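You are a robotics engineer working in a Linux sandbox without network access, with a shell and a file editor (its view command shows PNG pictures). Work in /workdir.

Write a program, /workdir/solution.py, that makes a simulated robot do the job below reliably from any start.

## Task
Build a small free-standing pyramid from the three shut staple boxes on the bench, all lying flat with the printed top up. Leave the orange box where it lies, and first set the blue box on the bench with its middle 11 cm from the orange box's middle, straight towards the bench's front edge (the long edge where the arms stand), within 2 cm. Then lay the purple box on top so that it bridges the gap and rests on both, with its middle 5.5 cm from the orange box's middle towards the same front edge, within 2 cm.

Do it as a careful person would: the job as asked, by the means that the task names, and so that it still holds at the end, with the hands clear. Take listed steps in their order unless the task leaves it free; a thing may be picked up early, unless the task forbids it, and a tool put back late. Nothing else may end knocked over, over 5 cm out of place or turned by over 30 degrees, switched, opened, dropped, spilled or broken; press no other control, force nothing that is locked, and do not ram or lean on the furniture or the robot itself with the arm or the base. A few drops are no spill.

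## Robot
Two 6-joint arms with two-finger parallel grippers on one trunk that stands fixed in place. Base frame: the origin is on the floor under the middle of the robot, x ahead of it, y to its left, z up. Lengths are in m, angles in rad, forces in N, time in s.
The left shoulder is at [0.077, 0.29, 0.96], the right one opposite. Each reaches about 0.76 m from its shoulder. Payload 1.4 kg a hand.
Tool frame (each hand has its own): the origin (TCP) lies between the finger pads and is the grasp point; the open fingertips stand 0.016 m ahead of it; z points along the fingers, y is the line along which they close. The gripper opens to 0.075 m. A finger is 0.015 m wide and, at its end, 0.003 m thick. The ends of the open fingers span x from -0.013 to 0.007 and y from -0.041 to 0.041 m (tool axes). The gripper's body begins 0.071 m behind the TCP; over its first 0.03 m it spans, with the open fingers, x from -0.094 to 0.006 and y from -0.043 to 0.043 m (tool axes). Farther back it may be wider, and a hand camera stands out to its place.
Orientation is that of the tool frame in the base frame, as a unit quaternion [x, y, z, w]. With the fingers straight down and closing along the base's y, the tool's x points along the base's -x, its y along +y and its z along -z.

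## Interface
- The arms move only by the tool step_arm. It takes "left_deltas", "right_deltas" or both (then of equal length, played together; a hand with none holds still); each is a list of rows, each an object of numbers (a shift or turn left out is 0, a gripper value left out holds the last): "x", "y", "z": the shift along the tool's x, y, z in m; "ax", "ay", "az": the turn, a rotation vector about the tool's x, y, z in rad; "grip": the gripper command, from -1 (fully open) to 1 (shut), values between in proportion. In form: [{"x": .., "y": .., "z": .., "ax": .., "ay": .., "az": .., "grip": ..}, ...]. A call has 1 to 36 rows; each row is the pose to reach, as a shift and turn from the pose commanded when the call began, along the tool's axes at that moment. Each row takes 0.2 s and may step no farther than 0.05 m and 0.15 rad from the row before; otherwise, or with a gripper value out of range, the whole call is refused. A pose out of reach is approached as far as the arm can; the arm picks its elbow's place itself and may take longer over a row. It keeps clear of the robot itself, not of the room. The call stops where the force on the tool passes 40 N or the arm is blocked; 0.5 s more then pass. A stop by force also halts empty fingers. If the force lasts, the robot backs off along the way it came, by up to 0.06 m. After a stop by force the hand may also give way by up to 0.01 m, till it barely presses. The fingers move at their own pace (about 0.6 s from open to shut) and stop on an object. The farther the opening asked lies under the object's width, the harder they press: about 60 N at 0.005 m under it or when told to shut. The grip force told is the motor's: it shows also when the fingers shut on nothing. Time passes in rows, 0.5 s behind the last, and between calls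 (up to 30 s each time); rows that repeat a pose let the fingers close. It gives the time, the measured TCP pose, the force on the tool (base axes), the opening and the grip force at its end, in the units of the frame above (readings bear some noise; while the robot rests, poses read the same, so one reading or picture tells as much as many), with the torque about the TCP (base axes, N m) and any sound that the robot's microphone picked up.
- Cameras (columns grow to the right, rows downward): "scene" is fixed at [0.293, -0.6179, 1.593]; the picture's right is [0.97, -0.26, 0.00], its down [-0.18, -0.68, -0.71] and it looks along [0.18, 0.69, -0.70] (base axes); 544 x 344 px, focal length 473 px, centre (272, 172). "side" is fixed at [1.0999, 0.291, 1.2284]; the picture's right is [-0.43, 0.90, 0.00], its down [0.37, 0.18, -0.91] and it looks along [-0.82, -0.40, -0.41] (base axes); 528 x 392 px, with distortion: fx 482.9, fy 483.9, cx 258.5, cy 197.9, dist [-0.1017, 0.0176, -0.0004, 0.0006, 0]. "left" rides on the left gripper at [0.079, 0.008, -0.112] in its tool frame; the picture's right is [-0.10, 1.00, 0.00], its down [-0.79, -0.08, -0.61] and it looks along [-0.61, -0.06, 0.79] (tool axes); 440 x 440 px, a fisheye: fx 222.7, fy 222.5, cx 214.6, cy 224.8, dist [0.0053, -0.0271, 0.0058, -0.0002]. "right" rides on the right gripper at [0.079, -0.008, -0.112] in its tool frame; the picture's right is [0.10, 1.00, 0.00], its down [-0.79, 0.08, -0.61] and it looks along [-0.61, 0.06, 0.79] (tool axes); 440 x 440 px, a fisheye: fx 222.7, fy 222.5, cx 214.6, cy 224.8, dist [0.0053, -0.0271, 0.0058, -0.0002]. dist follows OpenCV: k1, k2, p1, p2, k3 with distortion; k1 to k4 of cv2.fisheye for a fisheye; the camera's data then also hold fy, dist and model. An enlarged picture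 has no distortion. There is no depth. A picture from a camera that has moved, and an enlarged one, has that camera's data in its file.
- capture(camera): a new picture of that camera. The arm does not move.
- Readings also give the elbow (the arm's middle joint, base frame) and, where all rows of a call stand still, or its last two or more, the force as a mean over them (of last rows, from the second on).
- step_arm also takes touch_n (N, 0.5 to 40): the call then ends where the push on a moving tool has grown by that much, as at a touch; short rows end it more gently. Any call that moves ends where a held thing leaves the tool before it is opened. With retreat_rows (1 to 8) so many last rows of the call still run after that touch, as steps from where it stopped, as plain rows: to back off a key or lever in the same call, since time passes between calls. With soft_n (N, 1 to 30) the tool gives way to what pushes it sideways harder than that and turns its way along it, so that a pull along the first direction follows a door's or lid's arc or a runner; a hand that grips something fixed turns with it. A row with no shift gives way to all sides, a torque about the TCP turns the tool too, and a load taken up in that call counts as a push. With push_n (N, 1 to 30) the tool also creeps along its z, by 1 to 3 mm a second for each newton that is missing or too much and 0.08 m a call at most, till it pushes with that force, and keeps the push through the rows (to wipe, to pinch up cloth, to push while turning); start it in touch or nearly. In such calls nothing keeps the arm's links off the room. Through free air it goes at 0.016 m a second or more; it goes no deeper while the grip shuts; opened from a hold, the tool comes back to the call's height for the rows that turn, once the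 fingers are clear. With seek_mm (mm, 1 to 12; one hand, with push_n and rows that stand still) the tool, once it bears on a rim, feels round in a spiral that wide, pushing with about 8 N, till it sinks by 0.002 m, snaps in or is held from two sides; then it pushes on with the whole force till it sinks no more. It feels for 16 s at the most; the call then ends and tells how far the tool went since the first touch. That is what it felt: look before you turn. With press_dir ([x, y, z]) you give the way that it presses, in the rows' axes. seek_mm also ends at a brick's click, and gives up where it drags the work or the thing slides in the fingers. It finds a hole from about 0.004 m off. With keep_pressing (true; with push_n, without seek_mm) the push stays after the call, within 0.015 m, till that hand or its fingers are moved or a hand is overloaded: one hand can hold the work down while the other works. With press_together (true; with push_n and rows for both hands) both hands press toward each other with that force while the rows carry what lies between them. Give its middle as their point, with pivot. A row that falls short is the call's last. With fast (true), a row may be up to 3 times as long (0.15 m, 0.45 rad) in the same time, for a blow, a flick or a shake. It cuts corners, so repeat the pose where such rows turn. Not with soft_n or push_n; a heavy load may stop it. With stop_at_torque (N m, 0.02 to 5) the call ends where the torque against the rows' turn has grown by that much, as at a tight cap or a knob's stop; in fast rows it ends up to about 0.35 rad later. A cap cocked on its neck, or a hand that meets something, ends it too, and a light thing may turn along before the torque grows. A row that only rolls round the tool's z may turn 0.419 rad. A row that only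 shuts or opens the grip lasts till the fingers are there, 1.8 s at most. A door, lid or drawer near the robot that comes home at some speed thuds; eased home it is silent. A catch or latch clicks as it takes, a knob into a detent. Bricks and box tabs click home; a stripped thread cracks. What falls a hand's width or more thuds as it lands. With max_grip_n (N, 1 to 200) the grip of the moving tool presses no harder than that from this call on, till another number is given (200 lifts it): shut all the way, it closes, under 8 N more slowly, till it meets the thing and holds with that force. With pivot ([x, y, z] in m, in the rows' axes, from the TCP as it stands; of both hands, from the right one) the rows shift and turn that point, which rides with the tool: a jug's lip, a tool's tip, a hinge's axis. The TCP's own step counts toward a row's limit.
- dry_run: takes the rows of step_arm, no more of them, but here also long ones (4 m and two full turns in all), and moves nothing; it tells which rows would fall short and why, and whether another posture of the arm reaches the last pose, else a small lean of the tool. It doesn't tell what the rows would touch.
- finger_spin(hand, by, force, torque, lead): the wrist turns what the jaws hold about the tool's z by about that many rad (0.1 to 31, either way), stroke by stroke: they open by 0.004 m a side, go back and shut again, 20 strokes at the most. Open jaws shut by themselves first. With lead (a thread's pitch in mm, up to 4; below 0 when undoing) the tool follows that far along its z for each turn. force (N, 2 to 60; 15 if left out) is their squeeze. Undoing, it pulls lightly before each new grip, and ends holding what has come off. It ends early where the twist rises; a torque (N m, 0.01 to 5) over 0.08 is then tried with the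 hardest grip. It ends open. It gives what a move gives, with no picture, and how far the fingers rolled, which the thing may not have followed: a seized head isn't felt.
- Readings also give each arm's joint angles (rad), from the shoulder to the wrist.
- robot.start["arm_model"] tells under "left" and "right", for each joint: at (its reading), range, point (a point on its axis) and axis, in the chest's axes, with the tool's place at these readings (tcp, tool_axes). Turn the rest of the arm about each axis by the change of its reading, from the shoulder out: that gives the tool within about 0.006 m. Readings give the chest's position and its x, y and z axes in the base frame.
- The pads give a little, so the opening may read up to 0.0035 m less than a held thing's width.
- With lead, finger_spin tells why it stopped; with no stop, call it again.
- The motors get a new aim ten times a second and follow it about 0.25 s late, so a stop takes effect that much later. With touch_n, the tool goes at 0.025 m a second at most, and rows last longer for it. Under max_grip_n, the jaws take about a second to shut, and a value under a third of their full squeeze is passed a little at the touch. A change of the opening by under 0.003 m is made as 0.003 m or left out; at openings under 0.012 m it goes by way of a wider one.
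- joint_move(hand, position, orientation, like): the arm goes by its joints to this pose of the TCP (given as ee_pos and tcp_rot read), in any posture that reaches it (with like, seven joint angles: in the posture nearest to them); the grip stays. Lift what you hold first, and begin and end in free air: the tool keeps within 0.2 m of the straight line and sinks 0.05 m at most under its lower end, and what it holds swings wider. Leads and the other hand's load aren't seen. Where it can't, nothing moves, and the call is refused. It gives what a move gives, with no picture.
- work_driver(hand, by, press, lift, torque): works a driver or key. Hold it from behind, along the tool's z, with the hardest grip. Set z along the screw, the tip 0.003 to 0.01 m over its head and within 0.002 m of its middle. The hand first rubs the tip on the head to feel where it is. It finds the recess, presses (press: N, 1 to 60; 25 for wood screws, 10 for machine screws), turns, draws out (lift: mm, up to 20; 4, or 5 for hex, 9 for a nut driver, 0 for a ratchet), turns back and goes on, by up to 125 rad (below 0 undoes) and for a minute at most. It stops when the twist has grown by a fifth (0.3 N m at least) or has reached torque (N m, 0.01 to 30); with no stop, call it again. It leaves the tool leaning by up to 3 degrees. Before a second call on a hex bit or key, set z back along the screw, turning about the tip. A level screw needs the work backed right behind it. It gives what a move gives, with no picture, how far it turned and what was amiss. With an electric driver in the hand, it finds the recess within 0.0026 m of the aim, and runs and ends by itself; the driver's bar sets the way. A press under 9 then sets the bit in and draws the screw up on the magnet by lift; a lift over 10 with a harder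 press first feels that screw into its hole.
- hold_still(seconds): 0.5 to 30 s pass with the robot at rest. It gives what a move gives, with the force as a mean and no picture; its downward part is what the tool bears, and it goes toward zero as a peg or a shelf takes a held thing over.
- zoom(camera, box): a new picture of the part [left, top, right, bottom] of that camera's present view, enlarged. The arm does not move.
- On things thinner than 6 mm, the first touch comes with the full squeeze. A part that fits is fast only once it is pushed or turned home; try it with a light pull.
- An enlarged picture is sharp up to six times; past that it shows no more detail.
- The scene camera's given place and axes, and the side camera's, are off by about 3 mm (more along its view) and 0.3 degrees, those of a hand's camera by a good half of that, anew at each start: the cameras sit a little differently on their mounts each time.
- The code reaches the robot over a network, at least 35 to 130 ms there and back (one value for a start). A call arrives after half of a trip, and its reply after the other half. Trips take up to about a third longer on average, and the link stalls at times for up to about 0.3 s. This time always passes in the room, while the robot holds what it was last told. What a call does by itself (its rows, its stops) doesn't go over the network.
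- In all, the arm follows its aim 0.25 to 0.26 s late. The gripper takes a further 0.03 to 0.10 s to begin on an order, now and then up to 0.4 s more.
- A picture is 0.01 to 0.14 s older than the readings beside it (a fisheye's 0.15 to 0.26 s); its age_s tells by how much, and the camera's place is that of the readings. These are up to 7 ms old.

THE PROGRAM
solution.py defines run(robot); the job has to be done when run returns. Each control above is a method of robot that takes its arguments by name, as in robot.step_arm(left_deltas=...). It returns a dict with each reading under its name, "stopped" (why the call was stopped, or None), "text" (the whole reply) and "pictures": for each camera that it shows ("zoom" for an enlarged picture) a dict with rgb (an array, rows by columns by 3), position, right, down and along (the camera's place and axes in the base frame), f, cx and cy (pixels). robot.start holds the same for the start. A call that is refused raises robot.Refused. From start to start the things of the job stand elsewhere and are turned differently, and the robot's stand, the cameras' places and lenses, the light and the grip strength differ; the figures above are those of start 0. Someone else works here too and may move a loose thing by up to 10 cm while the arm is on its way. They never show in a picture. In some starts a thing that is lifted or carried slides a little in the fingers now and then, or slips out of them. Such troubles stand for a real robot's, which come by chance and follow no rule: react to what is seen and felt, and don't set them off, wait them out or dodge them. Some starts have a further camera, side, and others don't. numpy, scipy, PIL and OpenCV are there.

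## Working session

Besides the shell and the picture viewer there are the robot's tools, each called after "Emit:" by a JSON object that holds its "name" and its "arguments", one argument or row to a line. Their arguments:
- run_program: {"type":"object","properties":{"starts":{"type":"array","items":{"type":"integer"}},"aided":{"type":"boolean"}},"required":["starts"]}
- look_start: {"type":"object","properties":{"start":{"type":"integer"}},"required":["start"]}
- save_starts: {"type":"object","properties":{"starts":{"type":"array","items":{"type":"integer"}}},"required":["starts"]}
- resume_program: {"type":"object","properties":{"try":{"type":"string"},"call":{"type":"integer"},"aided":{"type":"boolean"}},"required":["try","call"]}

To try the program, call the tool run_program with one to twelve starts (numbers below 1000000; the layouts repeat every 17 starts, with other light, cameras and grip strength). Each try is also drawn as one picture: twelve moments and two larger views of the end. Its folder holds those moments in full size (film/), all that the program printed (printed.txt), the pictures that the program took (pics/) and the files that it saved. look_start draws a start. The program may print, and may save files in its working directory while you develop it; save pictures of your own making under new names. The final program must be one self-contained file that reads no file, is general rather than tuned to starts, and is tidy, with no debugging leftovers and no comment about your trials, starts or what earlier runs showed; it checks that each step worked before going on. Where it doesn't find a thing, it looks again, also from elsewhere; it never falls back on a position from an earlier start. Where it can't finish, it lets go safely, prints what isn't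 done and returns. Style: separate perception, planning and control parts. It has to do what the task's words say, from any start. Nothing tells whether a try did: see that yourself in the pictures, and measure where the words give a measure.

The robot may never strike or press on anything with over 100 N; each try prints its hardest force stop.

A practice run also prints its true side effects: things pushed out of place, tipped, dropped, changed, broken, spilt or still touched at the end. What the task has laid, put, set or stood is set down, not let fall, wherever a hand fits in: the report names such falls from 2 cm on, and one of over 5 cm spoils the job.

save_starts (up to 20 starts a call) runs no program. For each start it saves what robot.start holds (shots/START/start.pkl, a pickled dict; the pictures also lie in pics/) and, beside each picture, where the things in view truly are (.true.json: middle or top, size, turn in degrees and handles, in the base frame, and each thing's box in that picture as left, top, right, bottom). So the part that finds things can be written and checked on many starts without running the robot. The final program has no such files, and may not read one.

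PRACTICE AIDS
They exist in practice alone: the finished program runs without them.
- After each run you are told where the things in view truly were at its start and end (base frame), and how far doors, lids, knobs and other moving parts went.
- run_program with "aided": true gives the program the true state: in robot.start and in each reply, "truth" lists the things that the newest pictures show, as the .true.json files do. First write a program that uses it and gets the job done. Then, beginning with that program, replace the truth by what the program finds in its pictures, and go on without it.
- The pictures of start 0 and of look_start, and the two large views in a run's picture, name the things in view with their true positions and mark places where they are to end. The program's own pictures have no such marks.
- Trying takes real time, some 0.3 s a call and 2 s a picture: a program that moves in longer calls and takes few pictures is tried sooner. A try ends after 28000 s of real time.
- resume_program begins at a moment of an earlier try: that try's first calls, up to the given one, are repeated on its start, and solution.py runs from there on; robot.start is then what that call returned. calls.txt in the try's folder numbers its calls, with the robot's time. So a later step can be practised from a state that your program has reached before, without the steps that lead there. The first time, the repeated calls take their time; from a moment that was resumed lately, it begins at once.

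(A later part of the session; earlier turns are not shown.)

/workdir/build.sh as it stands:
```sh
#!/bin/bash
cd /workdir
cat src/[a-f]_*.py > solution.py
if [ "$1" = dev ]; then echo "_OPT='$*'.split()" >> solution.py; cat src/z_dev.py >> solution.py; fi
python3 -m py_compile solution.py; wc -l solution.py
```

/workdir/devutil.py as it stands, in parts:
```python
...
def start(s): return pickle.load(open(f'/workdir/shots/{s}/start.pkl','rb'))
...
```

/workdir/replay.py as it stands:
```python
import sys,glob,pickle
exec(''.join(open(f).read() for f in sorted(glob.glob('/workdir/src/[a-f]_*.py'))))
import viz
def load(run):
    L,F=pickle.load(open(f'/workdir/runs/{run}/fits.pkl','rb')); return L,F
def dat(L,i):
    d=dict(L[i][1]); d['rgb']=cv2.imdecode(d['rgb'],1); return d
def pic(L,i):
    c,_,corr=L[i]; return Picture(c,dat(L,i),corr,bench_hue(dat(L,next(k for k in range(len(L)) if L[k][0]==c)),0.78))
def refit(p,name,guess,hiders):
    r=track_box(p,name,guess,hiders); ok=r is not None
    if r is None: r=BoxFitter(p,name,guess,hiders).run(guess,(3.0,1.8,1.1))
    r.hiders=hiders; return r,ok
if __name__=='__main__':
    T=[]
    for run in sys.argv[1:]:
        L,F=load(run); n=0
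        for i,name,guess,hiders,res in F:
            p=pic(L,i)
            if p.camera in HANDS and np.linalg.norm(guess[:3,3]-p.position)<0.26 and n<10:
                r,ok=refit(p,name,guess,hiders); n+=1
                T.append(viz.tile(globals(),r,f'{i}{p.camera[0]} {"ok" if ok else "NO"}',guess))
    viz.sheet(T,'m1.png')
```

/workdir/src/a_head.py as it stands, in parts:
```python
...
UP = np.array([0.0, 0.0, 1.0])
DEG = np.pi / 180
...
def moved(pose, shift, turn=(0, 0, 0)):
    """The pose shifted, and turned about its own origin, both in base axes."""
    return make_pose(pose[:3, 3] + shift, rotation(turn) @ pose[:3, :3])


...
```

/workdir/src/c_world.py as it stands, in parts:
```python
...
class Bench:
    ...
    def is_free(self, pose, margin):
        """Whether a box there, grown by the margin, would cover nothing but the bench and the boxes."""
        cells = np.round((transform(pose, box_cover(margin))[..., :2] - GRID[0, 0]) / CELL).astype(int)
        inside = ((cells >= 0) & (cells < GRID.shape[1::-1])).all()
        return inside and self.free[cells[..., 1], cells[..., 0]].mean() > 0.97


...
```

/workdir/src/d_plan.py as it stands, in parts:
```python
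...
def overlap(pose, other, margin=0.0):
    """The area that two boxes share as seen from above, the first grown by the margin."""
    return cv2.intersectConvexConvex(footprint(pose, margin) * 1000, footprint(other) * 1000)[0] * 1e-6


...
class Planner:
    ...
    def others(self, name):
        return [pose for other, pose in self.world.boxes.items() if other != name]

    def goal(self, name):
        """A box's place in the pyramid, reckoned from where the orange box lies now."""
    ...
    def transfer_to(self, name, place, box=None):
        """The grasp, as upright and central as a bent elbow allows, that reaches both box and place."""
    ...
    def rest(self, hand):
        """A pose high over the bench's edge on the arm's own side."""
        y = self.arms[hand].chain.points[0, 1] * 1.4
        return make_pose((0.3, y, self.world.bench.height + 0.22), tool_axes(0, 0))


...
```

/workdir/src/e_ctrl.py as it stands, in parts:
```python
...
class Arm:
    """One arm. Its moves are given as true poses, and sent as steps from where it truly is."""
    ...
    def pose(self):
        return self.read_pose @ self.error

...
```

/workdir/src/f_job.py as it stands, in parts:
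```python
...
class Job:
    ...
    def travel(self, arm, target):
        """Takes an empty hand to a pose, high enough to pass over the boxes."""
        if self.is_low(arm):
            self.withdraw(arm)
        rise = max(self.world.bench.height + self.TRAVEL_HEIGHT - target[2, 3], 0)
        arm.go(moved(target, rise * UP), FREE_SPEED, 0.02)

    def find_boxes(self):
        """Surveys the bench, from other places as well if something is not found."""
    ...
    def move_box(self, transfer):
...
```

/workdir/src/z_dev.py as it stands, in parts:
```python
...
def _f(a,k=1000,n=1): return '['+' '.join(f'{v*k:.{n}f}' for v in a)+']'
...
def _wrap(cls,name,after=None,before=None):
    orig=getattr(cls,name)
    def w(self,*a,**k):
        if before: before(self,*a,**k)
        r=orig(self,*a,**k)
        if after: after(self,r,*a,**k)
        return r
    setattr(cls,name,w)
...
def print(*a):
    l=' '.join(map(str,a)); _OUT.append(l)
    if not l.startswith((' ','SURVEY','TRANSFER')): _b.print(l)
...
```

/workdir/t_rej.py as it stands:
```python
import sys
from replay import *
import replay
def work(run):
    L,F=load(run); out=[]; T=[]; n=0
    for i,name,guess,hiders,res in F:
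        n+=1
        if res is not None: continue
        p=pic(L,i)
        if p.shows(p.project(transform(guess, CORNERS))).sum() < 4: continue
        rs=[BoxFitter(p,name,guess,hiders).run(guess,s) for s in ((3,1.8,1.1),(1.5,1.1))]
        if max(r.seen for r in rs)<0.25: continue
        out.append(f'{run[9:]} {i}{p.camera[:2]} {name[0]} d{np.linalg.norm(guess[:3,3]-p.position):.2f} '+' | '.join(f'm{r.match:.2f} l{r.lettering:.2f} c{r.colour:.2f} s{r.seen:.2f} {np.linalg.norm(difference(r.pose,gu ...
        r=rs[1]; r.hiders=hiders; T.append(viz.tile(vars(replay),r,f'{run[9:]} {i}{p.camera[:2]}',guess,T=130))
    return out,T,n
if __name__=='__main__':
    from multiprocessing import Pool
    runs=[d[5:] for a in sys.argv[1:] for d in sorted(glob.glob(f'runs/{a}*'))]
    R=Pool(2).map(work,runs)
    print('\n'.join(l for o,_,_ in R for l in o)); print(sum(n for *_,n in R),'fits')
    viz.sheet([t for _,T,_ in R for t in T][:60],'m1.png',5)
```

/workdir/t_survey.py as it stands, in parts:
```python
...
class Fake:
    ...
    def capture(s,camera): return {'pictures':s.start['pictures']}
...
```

View /workdir/runs/016_start52/film.png

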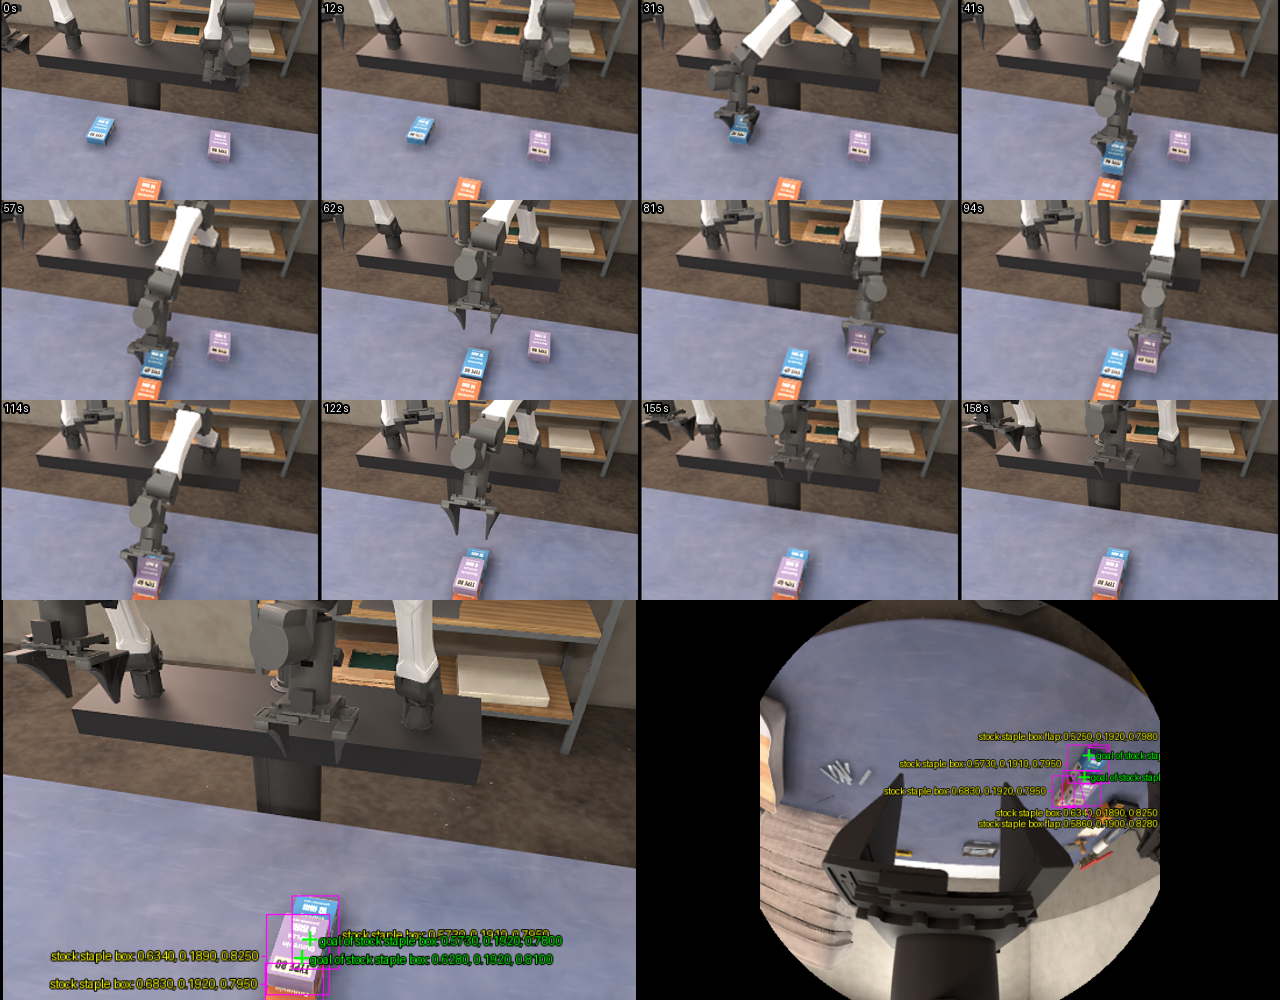

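```bash
cd /workdir && export OMP_NUM_THREADS=1 OPENBLAS_NUM_THREADS=1; cut -c1-250 runs/016_start52/log.txt | tail -32;  python3 t_rej.py 016 | cut -c1-150
```

```text
      blue [571.2 194.8 796.4][-0.0 -0.1 -0.7] lv 0
      purple [633.2 191.8 826.3][0.4 -0.7 -1.5] lv None in l tool [-1.6 1.1 6.8] lean 40.2
      E l[-4.5 1.3 2.5][-0.9 -1.0 -0.8] r[-0.6 4.4 -1.3][-2.9 1.1 1.3]
  open 0.0746 [0.2, -0.2, -0.4]
  t114.9 l move->[632 192 844] err [-2.0 1.0 -10.1][0.0 0.7 -0.1] F[3.6, -0.1, -1.1] el 1.20 op 0.0746 gf 0.1 touch 
  t116.2 l move->[632 192 845] err [-1.2 0.8 -7.1][0.1 0.8 0.0] F[-6.9, 1.0, -2.5] el 1.19 op 0.0746 gf 0.1 touch 
  t117.5 l move->[632 192 849] err [0.4 -0.4 -1.0][-0.1 0.0 -0.0] F[2.1, 0.3, -0.9] el 1.19 op 0.0746 gf 0.1 touch 
  t118.8 l move->[632 192 859] err [0.5 -0.2 -0.6][-0.1 0.0 -0.0] F[-0.1, 0.4, -2.6] el 1.17 op 0.0746 gf 0.1 touch 
  t119.8 l move->[632 192 864] err [-0.4 0.2 0.5][0.1 -0.1 0.0] F[-1.2, -0.2, -2.2] el 1.16 op 0.0746 gf 0.0 touch 
  crept, left -1.5
  t121.5 l move->[586 192 955] err [5.4 -1.8 6.8][0.2 -1.0 -0.2] F[5.4, -1.2, 0.4] el 1.20 op 0.0746 gf 0.1  
  LOOK sc:p(0.93,0.84,1.0) sc:b(0.94,0.83,0.3) ri:p(0.93,0.84,1.0) ri:b(0.93,0.81,0.7) le:p(0.93,0.82,1.0) le:b(0.90,0.80,0.5) si:p(0.97,0.82,0.8) si:b(0.90,0.76,0.6)
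      blue [570.2 193.5 796.6][-0.0 0.1 -0.7] lv 0
      purple [631.1 191.3 826.1][-0.1 -0.1 -0.9] lv 1
      E l[-2.1 3.9 2.0][-0.8 0.7 -0.2] r[0.6 4.4 -4.7][-2.7 0.8 1.6]
SURVEY missing {'orange'} z 0.7813 front [-1000.0 8.1 0.0] t 121.5 cpu 41
  t135.0 l move->[360 300 1000] err [-0.6 -3.6 3.0][0.1 0.0 0.9] F[3.2, -1.7, 2.4] el 1.44 op 0.0746 gf 0.1  
  t137.5 r move->[360 -300 1075] err [2.5 75.9 -14.3][2.4 -8.1 6.3] F[1.2, 0.9, 0.9] el 1.23 op 0.075 gf 0.1  
  LOOK sc:p(0.94,0.83,1.0) sc:b(0.95,0.87,0.3) ri:p(0.92,0.83,1.0) ri:b(0.94,0.82,0.7) le:p(0.91,0.81,0.7) le:b(0.86,0.72,0.4) si:p(0.96,0.80,0.8) si:b(0.91,0.80,0.6)
      blue [571.1 193.5 796.6][0.0 0.1 -1.1] lv 0
      purple [631.5 191.4 826.1][-0.1 -0.0 -0.7] lv 1
      E l[4.5 1.7 -1.7][-0.3 -0.5 0.0] r[-1.0 11.1 -4.9][-0.1 1.2 1.9]
SURVEY missing {'orange'} z 0.7813 front [-1000.0 8.1 0.0] t 137.5 cpu 56
  t155.2 l move->[420 160 1000] err [-4.4 0.8 3.6][-0.3 0.0 -0.3] F[1.7, 0.7, 1.4] el 1.29 op 0.0746 gf 0.1  
  t156.9 r move->[420 -160 1061] err [1.2 -2.2 3.6][0.6 0.1 0.1] F[-5.7, -2.0, -4.3] el 0.90 op 0.075 gf 0.0  
  LOOK sc:p(0.93,0.83,1.0) sc:b(0.95,0.87,0.3) ri:p(0.93,0.84,1.0) ri:b(0.92,0.82,0.7) ri:o(0.96,0.55,0.3) le:p(0.95,0.79,1.0) le:b(0.89,0.73,0.7) si:p(0.97,0.81,0.8) si:b(0.91,0.80,0.6)
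      blue [573.0 193.8 796.5][-0.0 0.1 -0.5] lv 0
      orange [684.3 195.2 796.2][-0.0 0.1 0.3] lv 0
      purple [633.6 191.8 826.2][-0.1 -0.2 -0.9] lv 1
      E l[3.3 2.6 1.8][-0.2 -0.1 0.2] r[-2.8 7.2 -4.0][-0.8 0.8 1.7]
SURVEY missing set() z 0.7813 front [-1000.0 8.1 0.0] t 156.9 cpu 66
Done: the blue box lies in front of the orange one, and the purple box bridges both.
150 46le b d0.12 m0.77 l0.52 c0.94 s0.95   6mm  6d | m0.78 l0.54 c0.95 s0.95   6mm  5d
37 15ri o d0.25 m0.94 l0.75 c0.22 s0.34   7mm  2d | m0.94 l0.75 c0.22 s0.34   7mm  2d
37 19ri o d0.24 m0.87 l0.46 c0.57 s0.41   2mm  2d | m0.87 l0.46 c0.57 s0.41   2mm  2d
37 23ri o d0.23 m0.91 l0.35 c0.84 s0.48   4mm  5d | m0.91 l0.35 c0.84 s0.48   4mm  5d
43 6le p d0.36 m0.89 l-0.10 c0.24 s0.94  64mm  2d | m0.89 l-0.10 c0.23 s0.94  64mm  3d
43 14ri o d0.30 m0.96 l0.41 c0.99 s0.52   3mm  5d | m0.96 l0.48 c1.00 s0.57   2mm  2d
44 25le b d0.52 m0.91 l0.37 c0.82 s0.38  25mm  1d | m0.91 l0.39 c0.83 s0.38  24mm  1d
45 11ri p d0.33 m0.84 l0.55 c0.19 s0.28  17mm 10d | m0.68 l0.55 c0.02 s0.37  16mm 16d
45 39le o d0.43 m0.85 l0.40 c0.92 s0.37   8mm  1d | m0.85 l0.40 c0.92 s0.37   8mm  1d
46 28le b d0.52 m0.88 l0.16 c0.82 s0.41  40mm  2d | m0.88 l0.15 c0.82 s0.41  40mm  2d
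49 4ri p d0.45 m0.79 l0.31 c0.02 s0.34  21mm 29d | m0.69 l0.55 c0.00 s0.32  13mm 13d
49 24le b d0.47 m0.83 l0.11 c0.73 s0.36  30mm  1d | m0.83 l0.11 c0.73 s0.36  30mm  1d
50 6ri p d0.73 m0.79 l0.06 c0.00 s0.58  15mm  5d | m0.77 l-0.01 c0.00 s0.59  15mm  6d
52 2le o d0.53 m0.83 l0.31 c0.97 s0.25  10mm  2d | m0.83 l0.31 c0.97 s0.25  10mm  2d
52 31le o d0.48 m0.73 l0.29 c0.76 s0.29   7mm  3d | m0.74 l0.43 c0.90 s0.26  13mm  2d
1970 fits
```

View /workdir/m1.png

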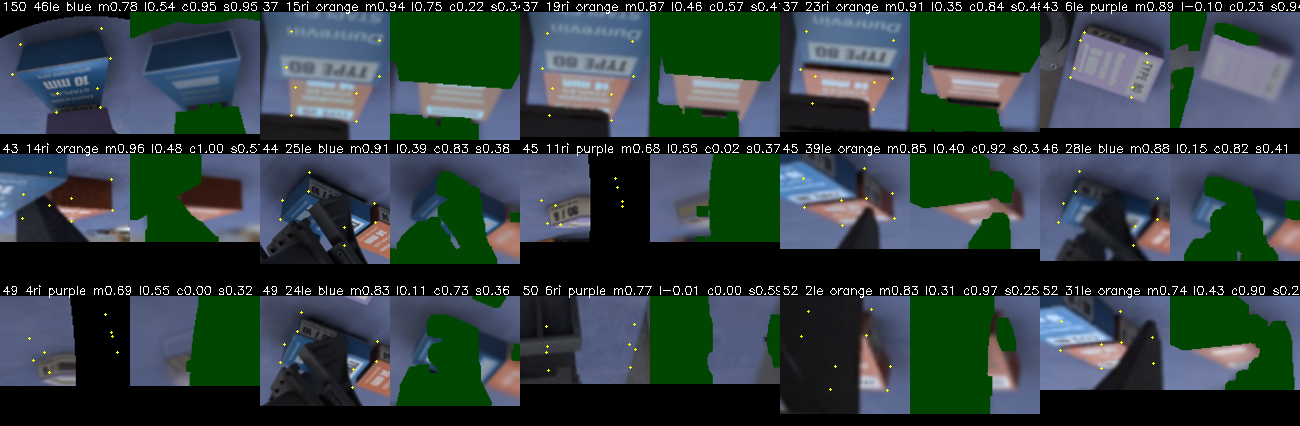

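```bash
cd /workdir && cat >> src/z_dev.py <<'E'
# ---- fault injection ----
_run2=run
def _scramble(robot,rng,plan):
    """Moves boxes to odd places with the program's own means, then starts afresh."""
    job=Job(robot)
    for name,shift,yaw in plan:
        job.find_boxes(); box=job.world.boxes[name]
        if isinstance(shift,str):
            spot=moved(job.planner.goal('blue'),np.r_[rng.uniform(-.04,0.0),rng.uniform(-.05,.05),0],yaw*UP)
        else: spot=moved(box,shift,yaw*UP)
        t=job.planner.transfer_to(name,spot) if not any(overlap(spot,b,0.01) for b in job.planner.others(name)) and job.world.bench.is_free(spot,0.01) else None
        print('SCRAMBLE',name,_f(spot[:3,3],n=0),round(yaw/DEG),t is not None)
        if t is None: continue
        t.spot=spot
        try: job.move_box(t)
        except Trouble as e: print('SCRAMBLE trouble',e)
    r=None
    for h,s in (('left',1),('right',-1)): job.travel(job.arms[h],job.planner.rest(h))
    pics={c:robot.capture(camera=c)['pictures'][c] for c in job.world.lenses}
    robot.start.update({k:v for k,v in job.arms['left'].readings.items() if k.startswith(('left','right','time'))}); robot.start['pictures']=pics
def run(robot):
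    rng=np.random.default_rng(int(abs(robot.start['pictures']['scene']['position'][0])*1e5))
    if 'noside' in _OPT: robot.start['pictures'].pop('side',None)
    if 'drop' in _OPT:
        st={'drops':{'blue':int(rng.integers(1,5)),'purple':int(rng.integers(2,7))},'name':None}
        _wrap(Job,'move_held',before=lambda s,t,p:st.update(name=t.name),after=lambda *a:st.update(name=None))
        o=Arm._send
        def send(self,rows,**k):
            n=st['name']
            if n and self.gripping and self.holds_box and len(rows)>1:
                st['drops'][n]-=1
                if st['drops'][n]==-1:
                    o(self,rows[:int(rng.integers(1,len(rows)))],**k); print('INJECT drop',n,_f(self.pose[:3,3],n=0))
                    o(self,[{'grip':-1.0}]); o(self,[{'grip':1.0}]); st['name']=None
                    return 'the held thing left the tool' if self.opening<0.05 else None
            return o(self,rows,**k)
        Arm._send=send
    if 'shift' in _OPT:
        todo={'blue':1,'purple':1}
        def before(self,t):
            if todo.pop(t.name,0):
                a=rng.uniform(0,2*np.pi); n=rng.choice([t.name,t.name,'orange'])
                self.world.boxes[n]=moved(self.world.boxes[n],rng.uniform(.03,.1)*np.r_[np.cos(a),np.sin(a),0],rng.uniform(-.4,.4)*UP); print('INJECT belief',n,_f(self.world.boxes[n][:3,3],n=0))
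        _wrap(Job,'pick',before=before)
    if 'scramble' in _OPT:
        def sh():
            a=rng.uniform(0,2*np.pi); return rng.uniform(.03,.1)*np.r_[np.cos(a),np.sin(a),0]
        _scramble(robot,rng,[('blue',sh(),rng.uniform(-.9,.9)),('purple','site' if rng.random()<.5 else sh(),rng.uniform(-.9,.9))])
    _run2(robot)
E
./build.sh dev drop noside
```

```text
1520 solution.py
```

Emit:
{"name": "run_program", "arguments": {
  "starts": [53,54,55,56,57,58]
}}

```text
start 53: the program ran to its end; ended at 209 s after 185 calls; force stops 0; side effects: none; picture: runs/017_start53/film.png
truly, at the start (base frame, m): stock staple box middle [0.583, -0.371, 0.795], turned -90.0 degrees; main bench top [0.76, -0.51, 0.78], turned -90.0 degrees; stock staple box middle [0.566, 0.11, 0.795], turned -90.0 degrees; stock staple box flap middle [0.518, 0.11, 0.798], turned to -0.0 degrees (shut 0.0, open 90.0); stock staple box flap middle [0.535, -0.371, 0.798], turned to -0.0 degrees (shut 0.0, open 90.0); stock staple box flap middle [0.636, 0.011, 0.798], turned to -0.0 degrees (shut 0.0, open 90.0); seat wadding middle [0.279, -0.829, 0.841], its own corners [[0.355, -0.68, 0.852], [0.181, -0.95, 0.854], [0.181, -1.007, 0.829], [0.392, -0.661, 0.829]], 86% lying open; stock staple box middle [0.684, 0.011, 0.795], turned -90.0 degrees; staple strip middle [0.629, -0.502, 0.783], turned 172.0 degrees; staple strip middle [0.635, -0.514, 0.788], turned -155.0 degrees; staple strip middle [0.646, -0.525, 0.789], turned -153.0 degrees; staple strip middle [0.646, -0.559, 0.783], turned -174.0 degrees
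truly, at the end (base frame, m): stock staple box middle [0.568, 0.003, 0.795], turned -85.0 degrees; main bench top [0.76, -0.51, 0.78], turned -90.0 degrees; stock staple box middle [0.63, 0.008, 0.825], turned -91.0 degrees; stock staple box flap middle [0.581, 0.009, 0.828], turned to -0.0 degrees (shut 0.0, open 90.0); stock staple box flap middle [0.52, -0.001, 0.798], turned to -0.0 degrees (shut 0.0, open 90.0); stock staple box flap middle [0.636, 0.011, 0.798], turned to -0.0 degrees (shut 0.0, open 90.0); stock staple box middle [0.684, 0.011, 0.795], turned -90.0 degrees; staple strip middle [0.663, -0.455, 0.783], turned 143.0 degrees; staple strip middle [0.629, -0.502, 0.783], turned 172.0 degrees; staple strip middle [0.635, -0.514, 0.788], turned -155.0 degrees; staple strip middle [0.646, -0.525, 0.789], turned -153.0 degrees; staple strip middle [0.673, -0.513, 0.783], turned 172.0 degrees
truly, parts that move: stock staple box flap turns from 0 (shut) to 90 (open) degrees: -0 at the start, -0 to -0 on the way, -0 at the end; stock staple box flap turns from 0 (shut) to 90 (open) degrees: -0 at the start, -0 to -0 on the way, -0 at the end; stock staple box flap turns from 0 (shut) to 90 (open) degrees: -0 at the start, -0 to -0 on the way, -0 at the end; magazine cover slides from 0 (shut) to 95 (open) mm: 0 at the start, 0 to 0 on the way, 0 at the end; stapler trigger turns from 0 (shut) to 17 (open) degrees: -0 at the start, -0 to -0 on the way, -0 at the end; orange stapler catch slides from 0 (shut) to 10 (open) mm: -0 at the start, -0 to -0 on the way, -0 at the end; stock staple box flap turns from 0 (shut) to 90 (open) degrees: -0 at the start, -0 to -0 on the way, -0 at the end; stock staple box flap turns from 0 (shut) to 90 (open) degrees: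 -0 at the start, -0 to -0 on the way, -0 at the end
INJECT drop blue [571 -370 816]
Trouble: the blue box has slid too far in the fingers
INJECT drop purple [596 15 845]
Trouble: the place of the purple box is out of reach
Done: the blue box lies in front of the orange one, and the purple box bridges both.

start 54: the program ran to its end; ended at 178 s after 176 calls; force stops 0; side effects: none; picture: runs/017_start54/film.png
truly, at the start (base frame, m): stock staple box middle [0.405, -0.373, 0.795], turned -90.0 degrees; main bench top [0.76, -0.46, 0.78], turned -90.0 degrees; stock staple box middle [0.384, 0.07, 0.795], turned -90.0 degrees; stock staple box flap middle [0.336, 0.07, 0.798], turned to -0.0 degrees (shut 0.0, open 90.0); stock staple box flap middle [0.357, -0.373, 0.798], turned to -0.0 degrees (shut 0.0, open 90.0); stock staple box flap middle [0.571, -0.094, 0.798], turned to -0.0 degrees (shut 0.0, open 90.0); stock staple box middle [0.619, -0.094, 0.795], turned -90.0 degrees; staple strip middle [0.629, -0.452, 0.783], turned 172.0 degrees; staple strip middle [0.663, -0.405, 0.783], turned 143.0 degrees; staple strip middle [0.635, -0.464, 0.788], turned -155.0 degrees
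truly, at the end (base frame, m): stock staple box middle [0.512, -0.094, 0.795], turned -89.0 degrees; main bench top [0.76, -0.46, 0.78], turned -90.0 degrees; stock staple box middle [0.564, -0.093, 0.825], turned -90.0 degrees; stock staple box flap middle [0.516, -0.093, 0.828], turned to -0.0 degrees (shut 0.0, open 90.0); stock staple box flap middle [0.571, -0.094, 0.798], turned to -0.0 degrees (shut 0.0, open 90.0); stock staple box flap middle [0.463, -0.094, 0.798], turned to -0.0 degrees (shut 0.0, open 90.0); stock staple box middle [0.619, -0.094, 0.795], turned -90.0 degrees; staple strip middle [0.663, -0.405, 0.783], turned 143.0 degrees; staple strip middle [0.629, -0.452, 0.783], turned 172.0 degrees; staple strip middle [0.635, -0.464, 0.788], turned -155.0 degrees; stapler trigger middle [0.679, 0.466, 0.803], turned to -0.0 degrees (shut 0.0, open 17.0); staple strip middle [0.646, -0.475, 0.789], turned -153.0 degrees; staple strip middle [0.673, -0.463, 0.783], turned 172.0 degrees; magazine cover middle [0.645, 0.507, 0.813], slid to 0.0 (shut 0.0, open 0.095); staple strip middle [0.66, -0.485, 0.783], turned 177.0 degrees; air stapler middle [0.696, 0.515, 0.803], turned 88.0 degrees
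truly, parts that move: stock staple box flap turns from 0 (shut) to 90 (open) degrees: -0 at the start, -0 to -0 on the way, -0 at the end; stock staple box flap turns from 0 (shut) to 90 (open) degrees: -0 at the start, -0 to -0 on the way, -0 at the end; stock staple box flap turns from 0 (shut) to 90 (open) degrees: -0 at the start, -0 to -0 on the way, -0 at the end; stock staple box flap turns from 0 (shut) to 90 (open) degrees: -0 at the start, -0 to -0 on the way, -0 at the end; stock staple box flap turns from 0 (shut) to 90 (open) degrees: -0 at the start, -0 to -0 on the way, -0 at the end; stock staple box flap turns from 0 (shut) to 90 (open) degrees: -0 at the start, -0 to -0 on the way, -0 at the end; stock staple box flap turns from 0 (shut) to 90 (open) degrees: 0 at the start, 0 to 0 on the way, 0 at the end; stock staple box flap turns from 0 (shut) to 90 (open) degrees: 0 at the start, 0 to 0 on the way, 0 at the end
INJECT drop blue [403 -368 818]
Trouble: the blue box has slid too far in the fingers
INJECT drop purple [451 3 847]
Trouble: the purple box slipped out of the fingers
Done: the blue box lies in front of the orange one, and the purple box bridges both.

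start 55: the program ran to its end; ended at 188 s after 169 calls; force stops 0; side effects: none; picture: runs/017_start55/film.png
truly, at the start (base frame, m): stock staple box middle [0.367, -0.278, 0.795], turned -90.0 degrees; main bench top [0.81, -0.51, 0.78], turned -90.0 degrees; stock staple box middle [0.408, 0.036, 0.795], turned -90.0 degrees; stock staple box flap middle [0.36, 0.036, 0.798], turned to -0.0 degrees (shut 0.0, open 90.0); stock staple box flap middle [0.319, -0.278, 0.798], turned to -0.0 degrees (shut 0.0, open 90.0); stock staple box flap middle [0.514, -0.143, 0.798], turned to -0.0 degrees (shut 0.0, open 90.0); stock staple box middle [0.562, -0.143, 0.795], turned -90.0 degrees
truly, at the end (base frame, m): stock staple box middle [0.45, -0.142, 0.795], turned -90.0 degrees; main bench top [0.81, -0.51, 0.78], turned -90.0 degrees; stock staple box middle [0.511, -0.146, 0.825], turned -89.0 degrees; stock staple box flap middle [0.463, -0.147, 0.828], turned to -0.0 degrees (shut 0.0, open 90.0); stock staple box flap middle [0.514, -0.143, 0.798], turned to -0.0 degrees (shut 0.0, open 90.0); stock staple box middle [0.562, -0.143, 0.795], turned -90.0 degrees; stock staple box flap middle [0.402, -0.141, 0.798], turned to -0.0 degrees (shut 0.0, open 90.0); staple strip middle [0.713, -0.455, 0.783], turned 143.0 degrees; staple strip middle [0.679, -0.502, 0.783], turned 172.0 degrees; staple strip middle [0.685, -0.514, 0.788], turned -155.0 degrees; staple strip middle [0.696, -0.525, 0.789], turned -153.0 degrees
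truly, parts that move: stock staple box flap turns from 0 (shut) to 90 (open) degrees: -0 at the start, -0 to -0 on the way, -0 at the end; stock staple box flap turns from 0 (shut) to 90 (open) degrees: -0 at the start, -0 to -0 on the way, -0 at the end; stock staple box flap turns from 0 (shut) to 90 (open) degrees: -0 at the start, -0 to -0 on the way, -0 at the end; magazine cover slides from 0 (shut) to 95 (open) mm: 0 at the start, 0 to 0 on the way, 0 at the end; stapler trigger turns from 0 (shut) to 17 (open) degrees: -0 at the start, -0 to -0 on the way, -0 at the end; stock staple box flap turns from 0 (shut) to 90 (open) degrees: -0 at the start, -0 to -0 on the way, -0 at the end; stock staple box flap turns from 0 (shut) to 90 (open) degrees: -0 at the start, -0 to -0 on the way, -0 at the end; stock staple box flap turns from 0 (shut) to 90 (open) degrees: -0 at the start, -0 to -0 on the way, -0 at the end
INJECT drop blue [443 -139 827]
Trouble: the blue box has slid too far in the fingers
INJECT drop purple [461 -49 842]
Trouble: the purple box slipped out of the fingers
Done: the blue box lies in front of the orange one, and the purple box bridges both.

start 56: the program ran to its end; ended at 168 s after 161 calls; force stops 0; side effects: none; picture: runs/017_start56/film.png
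truly, at the start (base frame, m): stock staple box middle [0.323, -0.328, 0.795], turned -90.0 degrees; stock staple box middle [0.302, 0.198, 0.795], turned -90.0 degrees; stock staple box flap middle [0.254, 0.198, 0.798], turned to -0.0 degrees (shut 0.0, open 90.0); stock staple box flap middle [0.41, 0.034, 0.798], turned to -0.0 degrees (shut 0.0, open 90.0); stock staple box middle [0.458, 0.034, 0.795], turned -90.0 degrees; stock staple box flap middle [0.275, -0.328, 0.798], turned to -0.0 degrees (shut 0.0, open 90.0)
truly, at the end (base frame, m): stock staple box middle [0.35, 0.036, 0.795], turned -89.0 degrees; main bench top [0.71, -0.46, 0.78], turned -90.0 degrees; stock staple box middle [0.401, 0.034, 0.825], turned -90.0 degrees; stock staple box flap middle [0.353, 0.034, 0.828], turned to -0.0 degrees (shut 0.0, open 90.0); stock staple box flap middle [0.41, 0.034, 0.798], turned to -0.0 degrees (shut 0.0, open 90.0); stock staple box middle [0.458, 0.034, 0.795], turned -90.0 degrees; stock staple box flap middle [0.302, 0.036, 0.798], turned to -0.0 degrees (shut 0.0, open 90.0); staple strip middle [0.613, -0.405, 0.783], turned 143.0 degrees; staple strip middle [0.579, -0.452, 0.783], turned 172.0 degrees; staple strip middle [0.585, -0.464, 0.788], turned -155.0 degrees; staple strip middle [0.596, -0.475, 0.789], turned -153.0 degrees; staple strip middle [0.623, -0.463, 0.783], turned 172.0 degrees; staple strip middle [0.61, -0.485, 0.783], turned 177.0 degrees; staple strip middle [0.596, -0.509, 0.783], turned -174.0 degrees; staple strip middle [0.608, -0.523, 0.787], turned -135.0 degrees
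truly, parts that move: stock staple box flap turns from 0 (shut) to 90 (open) degrees: -0 at the start, -0 to -0 on the way, -0 at the end; stock staple box flap turns from 0 (shut) to 90 (open) degrees: -0 at the start, -0 to -0 on the way, -0 at the end; stock staple box flap turns from 0 (shut) to 90 (open) degrees: -0 at the start, -0 to -0 on the way, -0 at the end; magazine cover slides from 0 (shut) to 95 (open) mm: 0 at the start, 0 to 0 on the way, 0 at the end; stapler trigger turns from 0 (shut) to 17 (open) degrees: -0 at the start, -0 to -0 on the way, -0 at the end; orange stapler catch slides from 0 (shut) to 10 (open) mm: -0 at the start, -0 to -0 on the way, -0 at the end; stock staple box flap turns from 0 (shut) to 90 (open) degrees: -0 at the start, -0 to -0 on the way, -0 at the end; stock staple box flap turns from 0 (shut) to 90 (open) degrees: -0 at the start, -0 to -0 on the way, -0 at the end
INJECT drop blue [323 -309 829]
Trouble: the blue box has slid too far in the fingers
INJECT drop purple [344 129 852]
Trouble: the purple box slipped out of the fingers
Done: the blue box lies in front of the orange one, and the purple box bridges both.

start 57: the program ran to its end; ended at 190 s after 174 calls; force stops 0; side effects: none; picture: runs/017_start57/film.png
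truly, at the start (base frame, m): stock staple box middle [0.299, -0.348, 0.795], turned -90.0 degrees; main bench top [0.71, -0.46, 0.78], turned -90.0 degrees; stock staple box middle [0.302, 0.068, 0.795], turned -90.0 degrees; stock staple box flap middle [0.254, 0.068, 0.798], turned to -0.0 degrees (shut 0.0, open 90.0); stock staple box flap middle [0.251, -0.348, 0.798], turned to -0.0 degrees (shut 0.0, open 90.0); stock staple box flap middle [0.458, -0.148, 0.798], turned to -0.0 degrees (shut 0.0, open 90.0); stock staple box middle [0.506, -0.148, 0.795], turned -90.0 degrees; staple strip middle [0.579, -0.452, 0.783], turned 172.0 degrees; staple strip middle [0.585, -0.463, 0.788], turned -155.0 degrees; staple strip middle [0.613, -0.405, 0.783], turned 143.0 degrees; staple strip middle [0.596, -0.475, 0.789], turned -153.0 degrees; staple strip middle [0.623, -0.463, 0.783], turned 172.0 degrees; staple strip middle [0.61, -0.485, 0.783], turned 177.0 degrees; staple strip middle [0.596, -0.508, 0.783], turned -174.0 degrees
truly, at the end (base frame, m): stock staple box middle [0.395, -0.149, 0.795], turned -90.0 degrees; main bench top [0.71, -0.46, 0.78], turned -90.0 degrees; stock staple box middle [0.452, -0.148, 0.825], turned -90.0 degrees; stock staple box flap middle [0.404, -0.148, 0.828], turned to -0.0 degrees (shut 0.0, open 90.0); stock staple box flap middle [0.458, -0.148, 0.798], turned to 0.3 degrees (shut 0.0, open 90.0); stock staple box middle [0.506, -0.148, 0.795], turned -90.0 degrees; stock staple box flap middle [0.347, -0.149, 0.798], turned to -0.0 degrees (shut 0.0, open 90.0); staple strip middle [0.613, -0.405, 0.783], turned 143.0 degrees; staple strip middle [0.579, -0.452, 0.783], turned 172.0 degrees; staple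 strip middle [0.585, -0.463, 0.788], turned -155.0 degrees; staple strip middle [0.596, -0.475, 0.789], turned -153.0 degrees; staple strip middle [0.623, -0.463, 0.783], turned 172.0 degrees; stapler trigger middle [0.629, 0.466, 0.803], turned to -0.0 degrees (shut 0.0, open 17.0); magazine cover middle [0.595, 0.507, 0.813], slid to 0.0 (shut 0.0, open 0.095); staple strip middle [0.61, -0.485, 0.783], turned 177.0 degrees; air stapler middle [0.646, 0.515, 0.803], turned 88.0 degrees
truly, parts that move: stock staple box flap turns from 0 (shut) to 90 (open) degrees: -0 at the start, -0 to -0 on the way, -0 at the end; stock staple box flap turns from 0 (shut) to 90 (open) degrees: -0 at the start, -0 to -0 on the way, -0 at the end; stock staple box flap turns from 0 (shut) to 90 (open) degrees: -0 at the start, -0 to 0.3 on the way, 0.3 at the end; stock staple box flap turns from 0 (shut) to 90 (open) degrees: -0 at the start, -0 to -0 on the way, -0 at the end; stock staple box flap turns from 0 (shut) to 90 (open) degrees: -0 at the start, -0 to -0 on the way, -0 at the end; stock staple box flap turns from 0 (shut) to 90 (open) degrees: -0 at the start, -0 to -0 on the way, -0 at the end; stock staple box flap turns from 0 (shut) to 90 (open) degrees: -0 at the start, -0 to -0 on the way, -0 at the end; stock staple box flap turns from 0 (shut) to 90 (open) degrees: -0 at the start, -0 to -0 on the way, -0 at the end
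INJECT drop blue [369 -178 832]
Trouble: the blue box slipped out of the fingers
INJECT drop purple [399 -59 852]
Trouble: the purple box slipped out of the fingers
Done: the blue box lies in front of the orange one, and the purple box bridges both.

start 58: the program ran to its end; ended at 182 s after 153 calls; force stops 0; side effects: none; picture: runs/017_start58/film.png
truly, at the start (base frame, m): stock staple box middle [0.398, -0.318, 0.795], turned -90.0 degrees; main bench top [0.76, -0.46, 0.78], turned -90.0 degrees; stock staple box middle [0.356, 0.161, 0.795], turned -90.0 degrees; stock staple box flap middle [0.308, 0.161, 0.798], turned to -0.0 degrees (shut 0.0, open 90.0); stock staple box flap middle [0.35, -0.318, 0.798], turned to -0.0 degrees (shut 0.0, open 90.0); stock staple box flap middle [0.488, -0.074, 0.798], turned to -0.0 degrees (shut 0.0, open 90.0); stock staple box middle [0.536, -0.074, 0.795], turned -90.0 degrees; seat wadding middle [0.279, -0.779, 0.841], its own corners [[0.355, -0.63, 0.852], [0.181, -0.9, 0.854], [0.181, -0.957, 0.829], [0.392, -0.611, 0.829]], 86% lying open
truly, at the end (base frame, m): stock staple box middle [0.427, -0.072, 0.795], turned -91.0 degrees; main bench top [0.76, -0.46, 0.78], turned -90.0 degrees; stock staple box middle [0.484, -0.078, 0.825], turned -89.0 degrees; stock staple box flap middle [0.436, -0.079, 0.828], turned to -0.0 degrees (shut 0.0, open 90.0); stock staple box flap middle [0.488, -0.074, 0.798], turned to -0.0 degrees (shut 0.0, open 90.0); stock staple box flap middle [0.379, -0.071, 0.798], turned to -0.0 degrees (shut 0.0, open 90.0); stock staple box middle [0.536, -0.074, 0.795], turned -90.0 degrees; staple strip middle [0.663, -0.405, 0.783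], turned 143.0 degrees; magazine cover middle [0.645, 0.507, 0.813], slid to 0.0 (shut 0.0, open 0.095)
truly, parts that move: stock staple box flap turns from 0 (shut) to 90 (open) degrees: -0 at the start, -0 to -0 on the way, -0 at the end; stock staple box flap turns from 0 (shut) to 90 (open) degrees: -0 at the start, -0 to -0 on the way, -0 at the end; stock staple box flap turns from 0 (shut) to 90 (open) degrees: -0 at the start, -0 to -0 on the way, -0 at the end; stock staple box flap turns from 0 (shut) to 90 (open) degrees: -0 at the start, -0 to -0 on the way, -0 at the end; stock staple box flap turns from 0 (shut) to 90 (open) degrees: -0 at the start, -0 to -0 on the way, -0 at the end; stock staple box flap turns from 0 (shut) to 90 (open) degrees: -0 at the start, -0 to -0 on the way, -0 at the end; stock staple box flap turns from 0 (shut) to 90 (open) degrees: -0 at the start, -0 to -0 on the way, -0 at the end; stock staple box flap turns from 0 (shut) to 90 (open) degrees: -0 at the start, -0 to -0 on the way, -0 at the end
INJECT drop blue [404 -202 836]
Trouble: the blue box slipped out of the fingers
INJECT drop purple [429 46 842]
Trouble: the purple box slipped out of the fingers
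Done: the blue box lies in front of the orange one, and the purple box bridges both.
```

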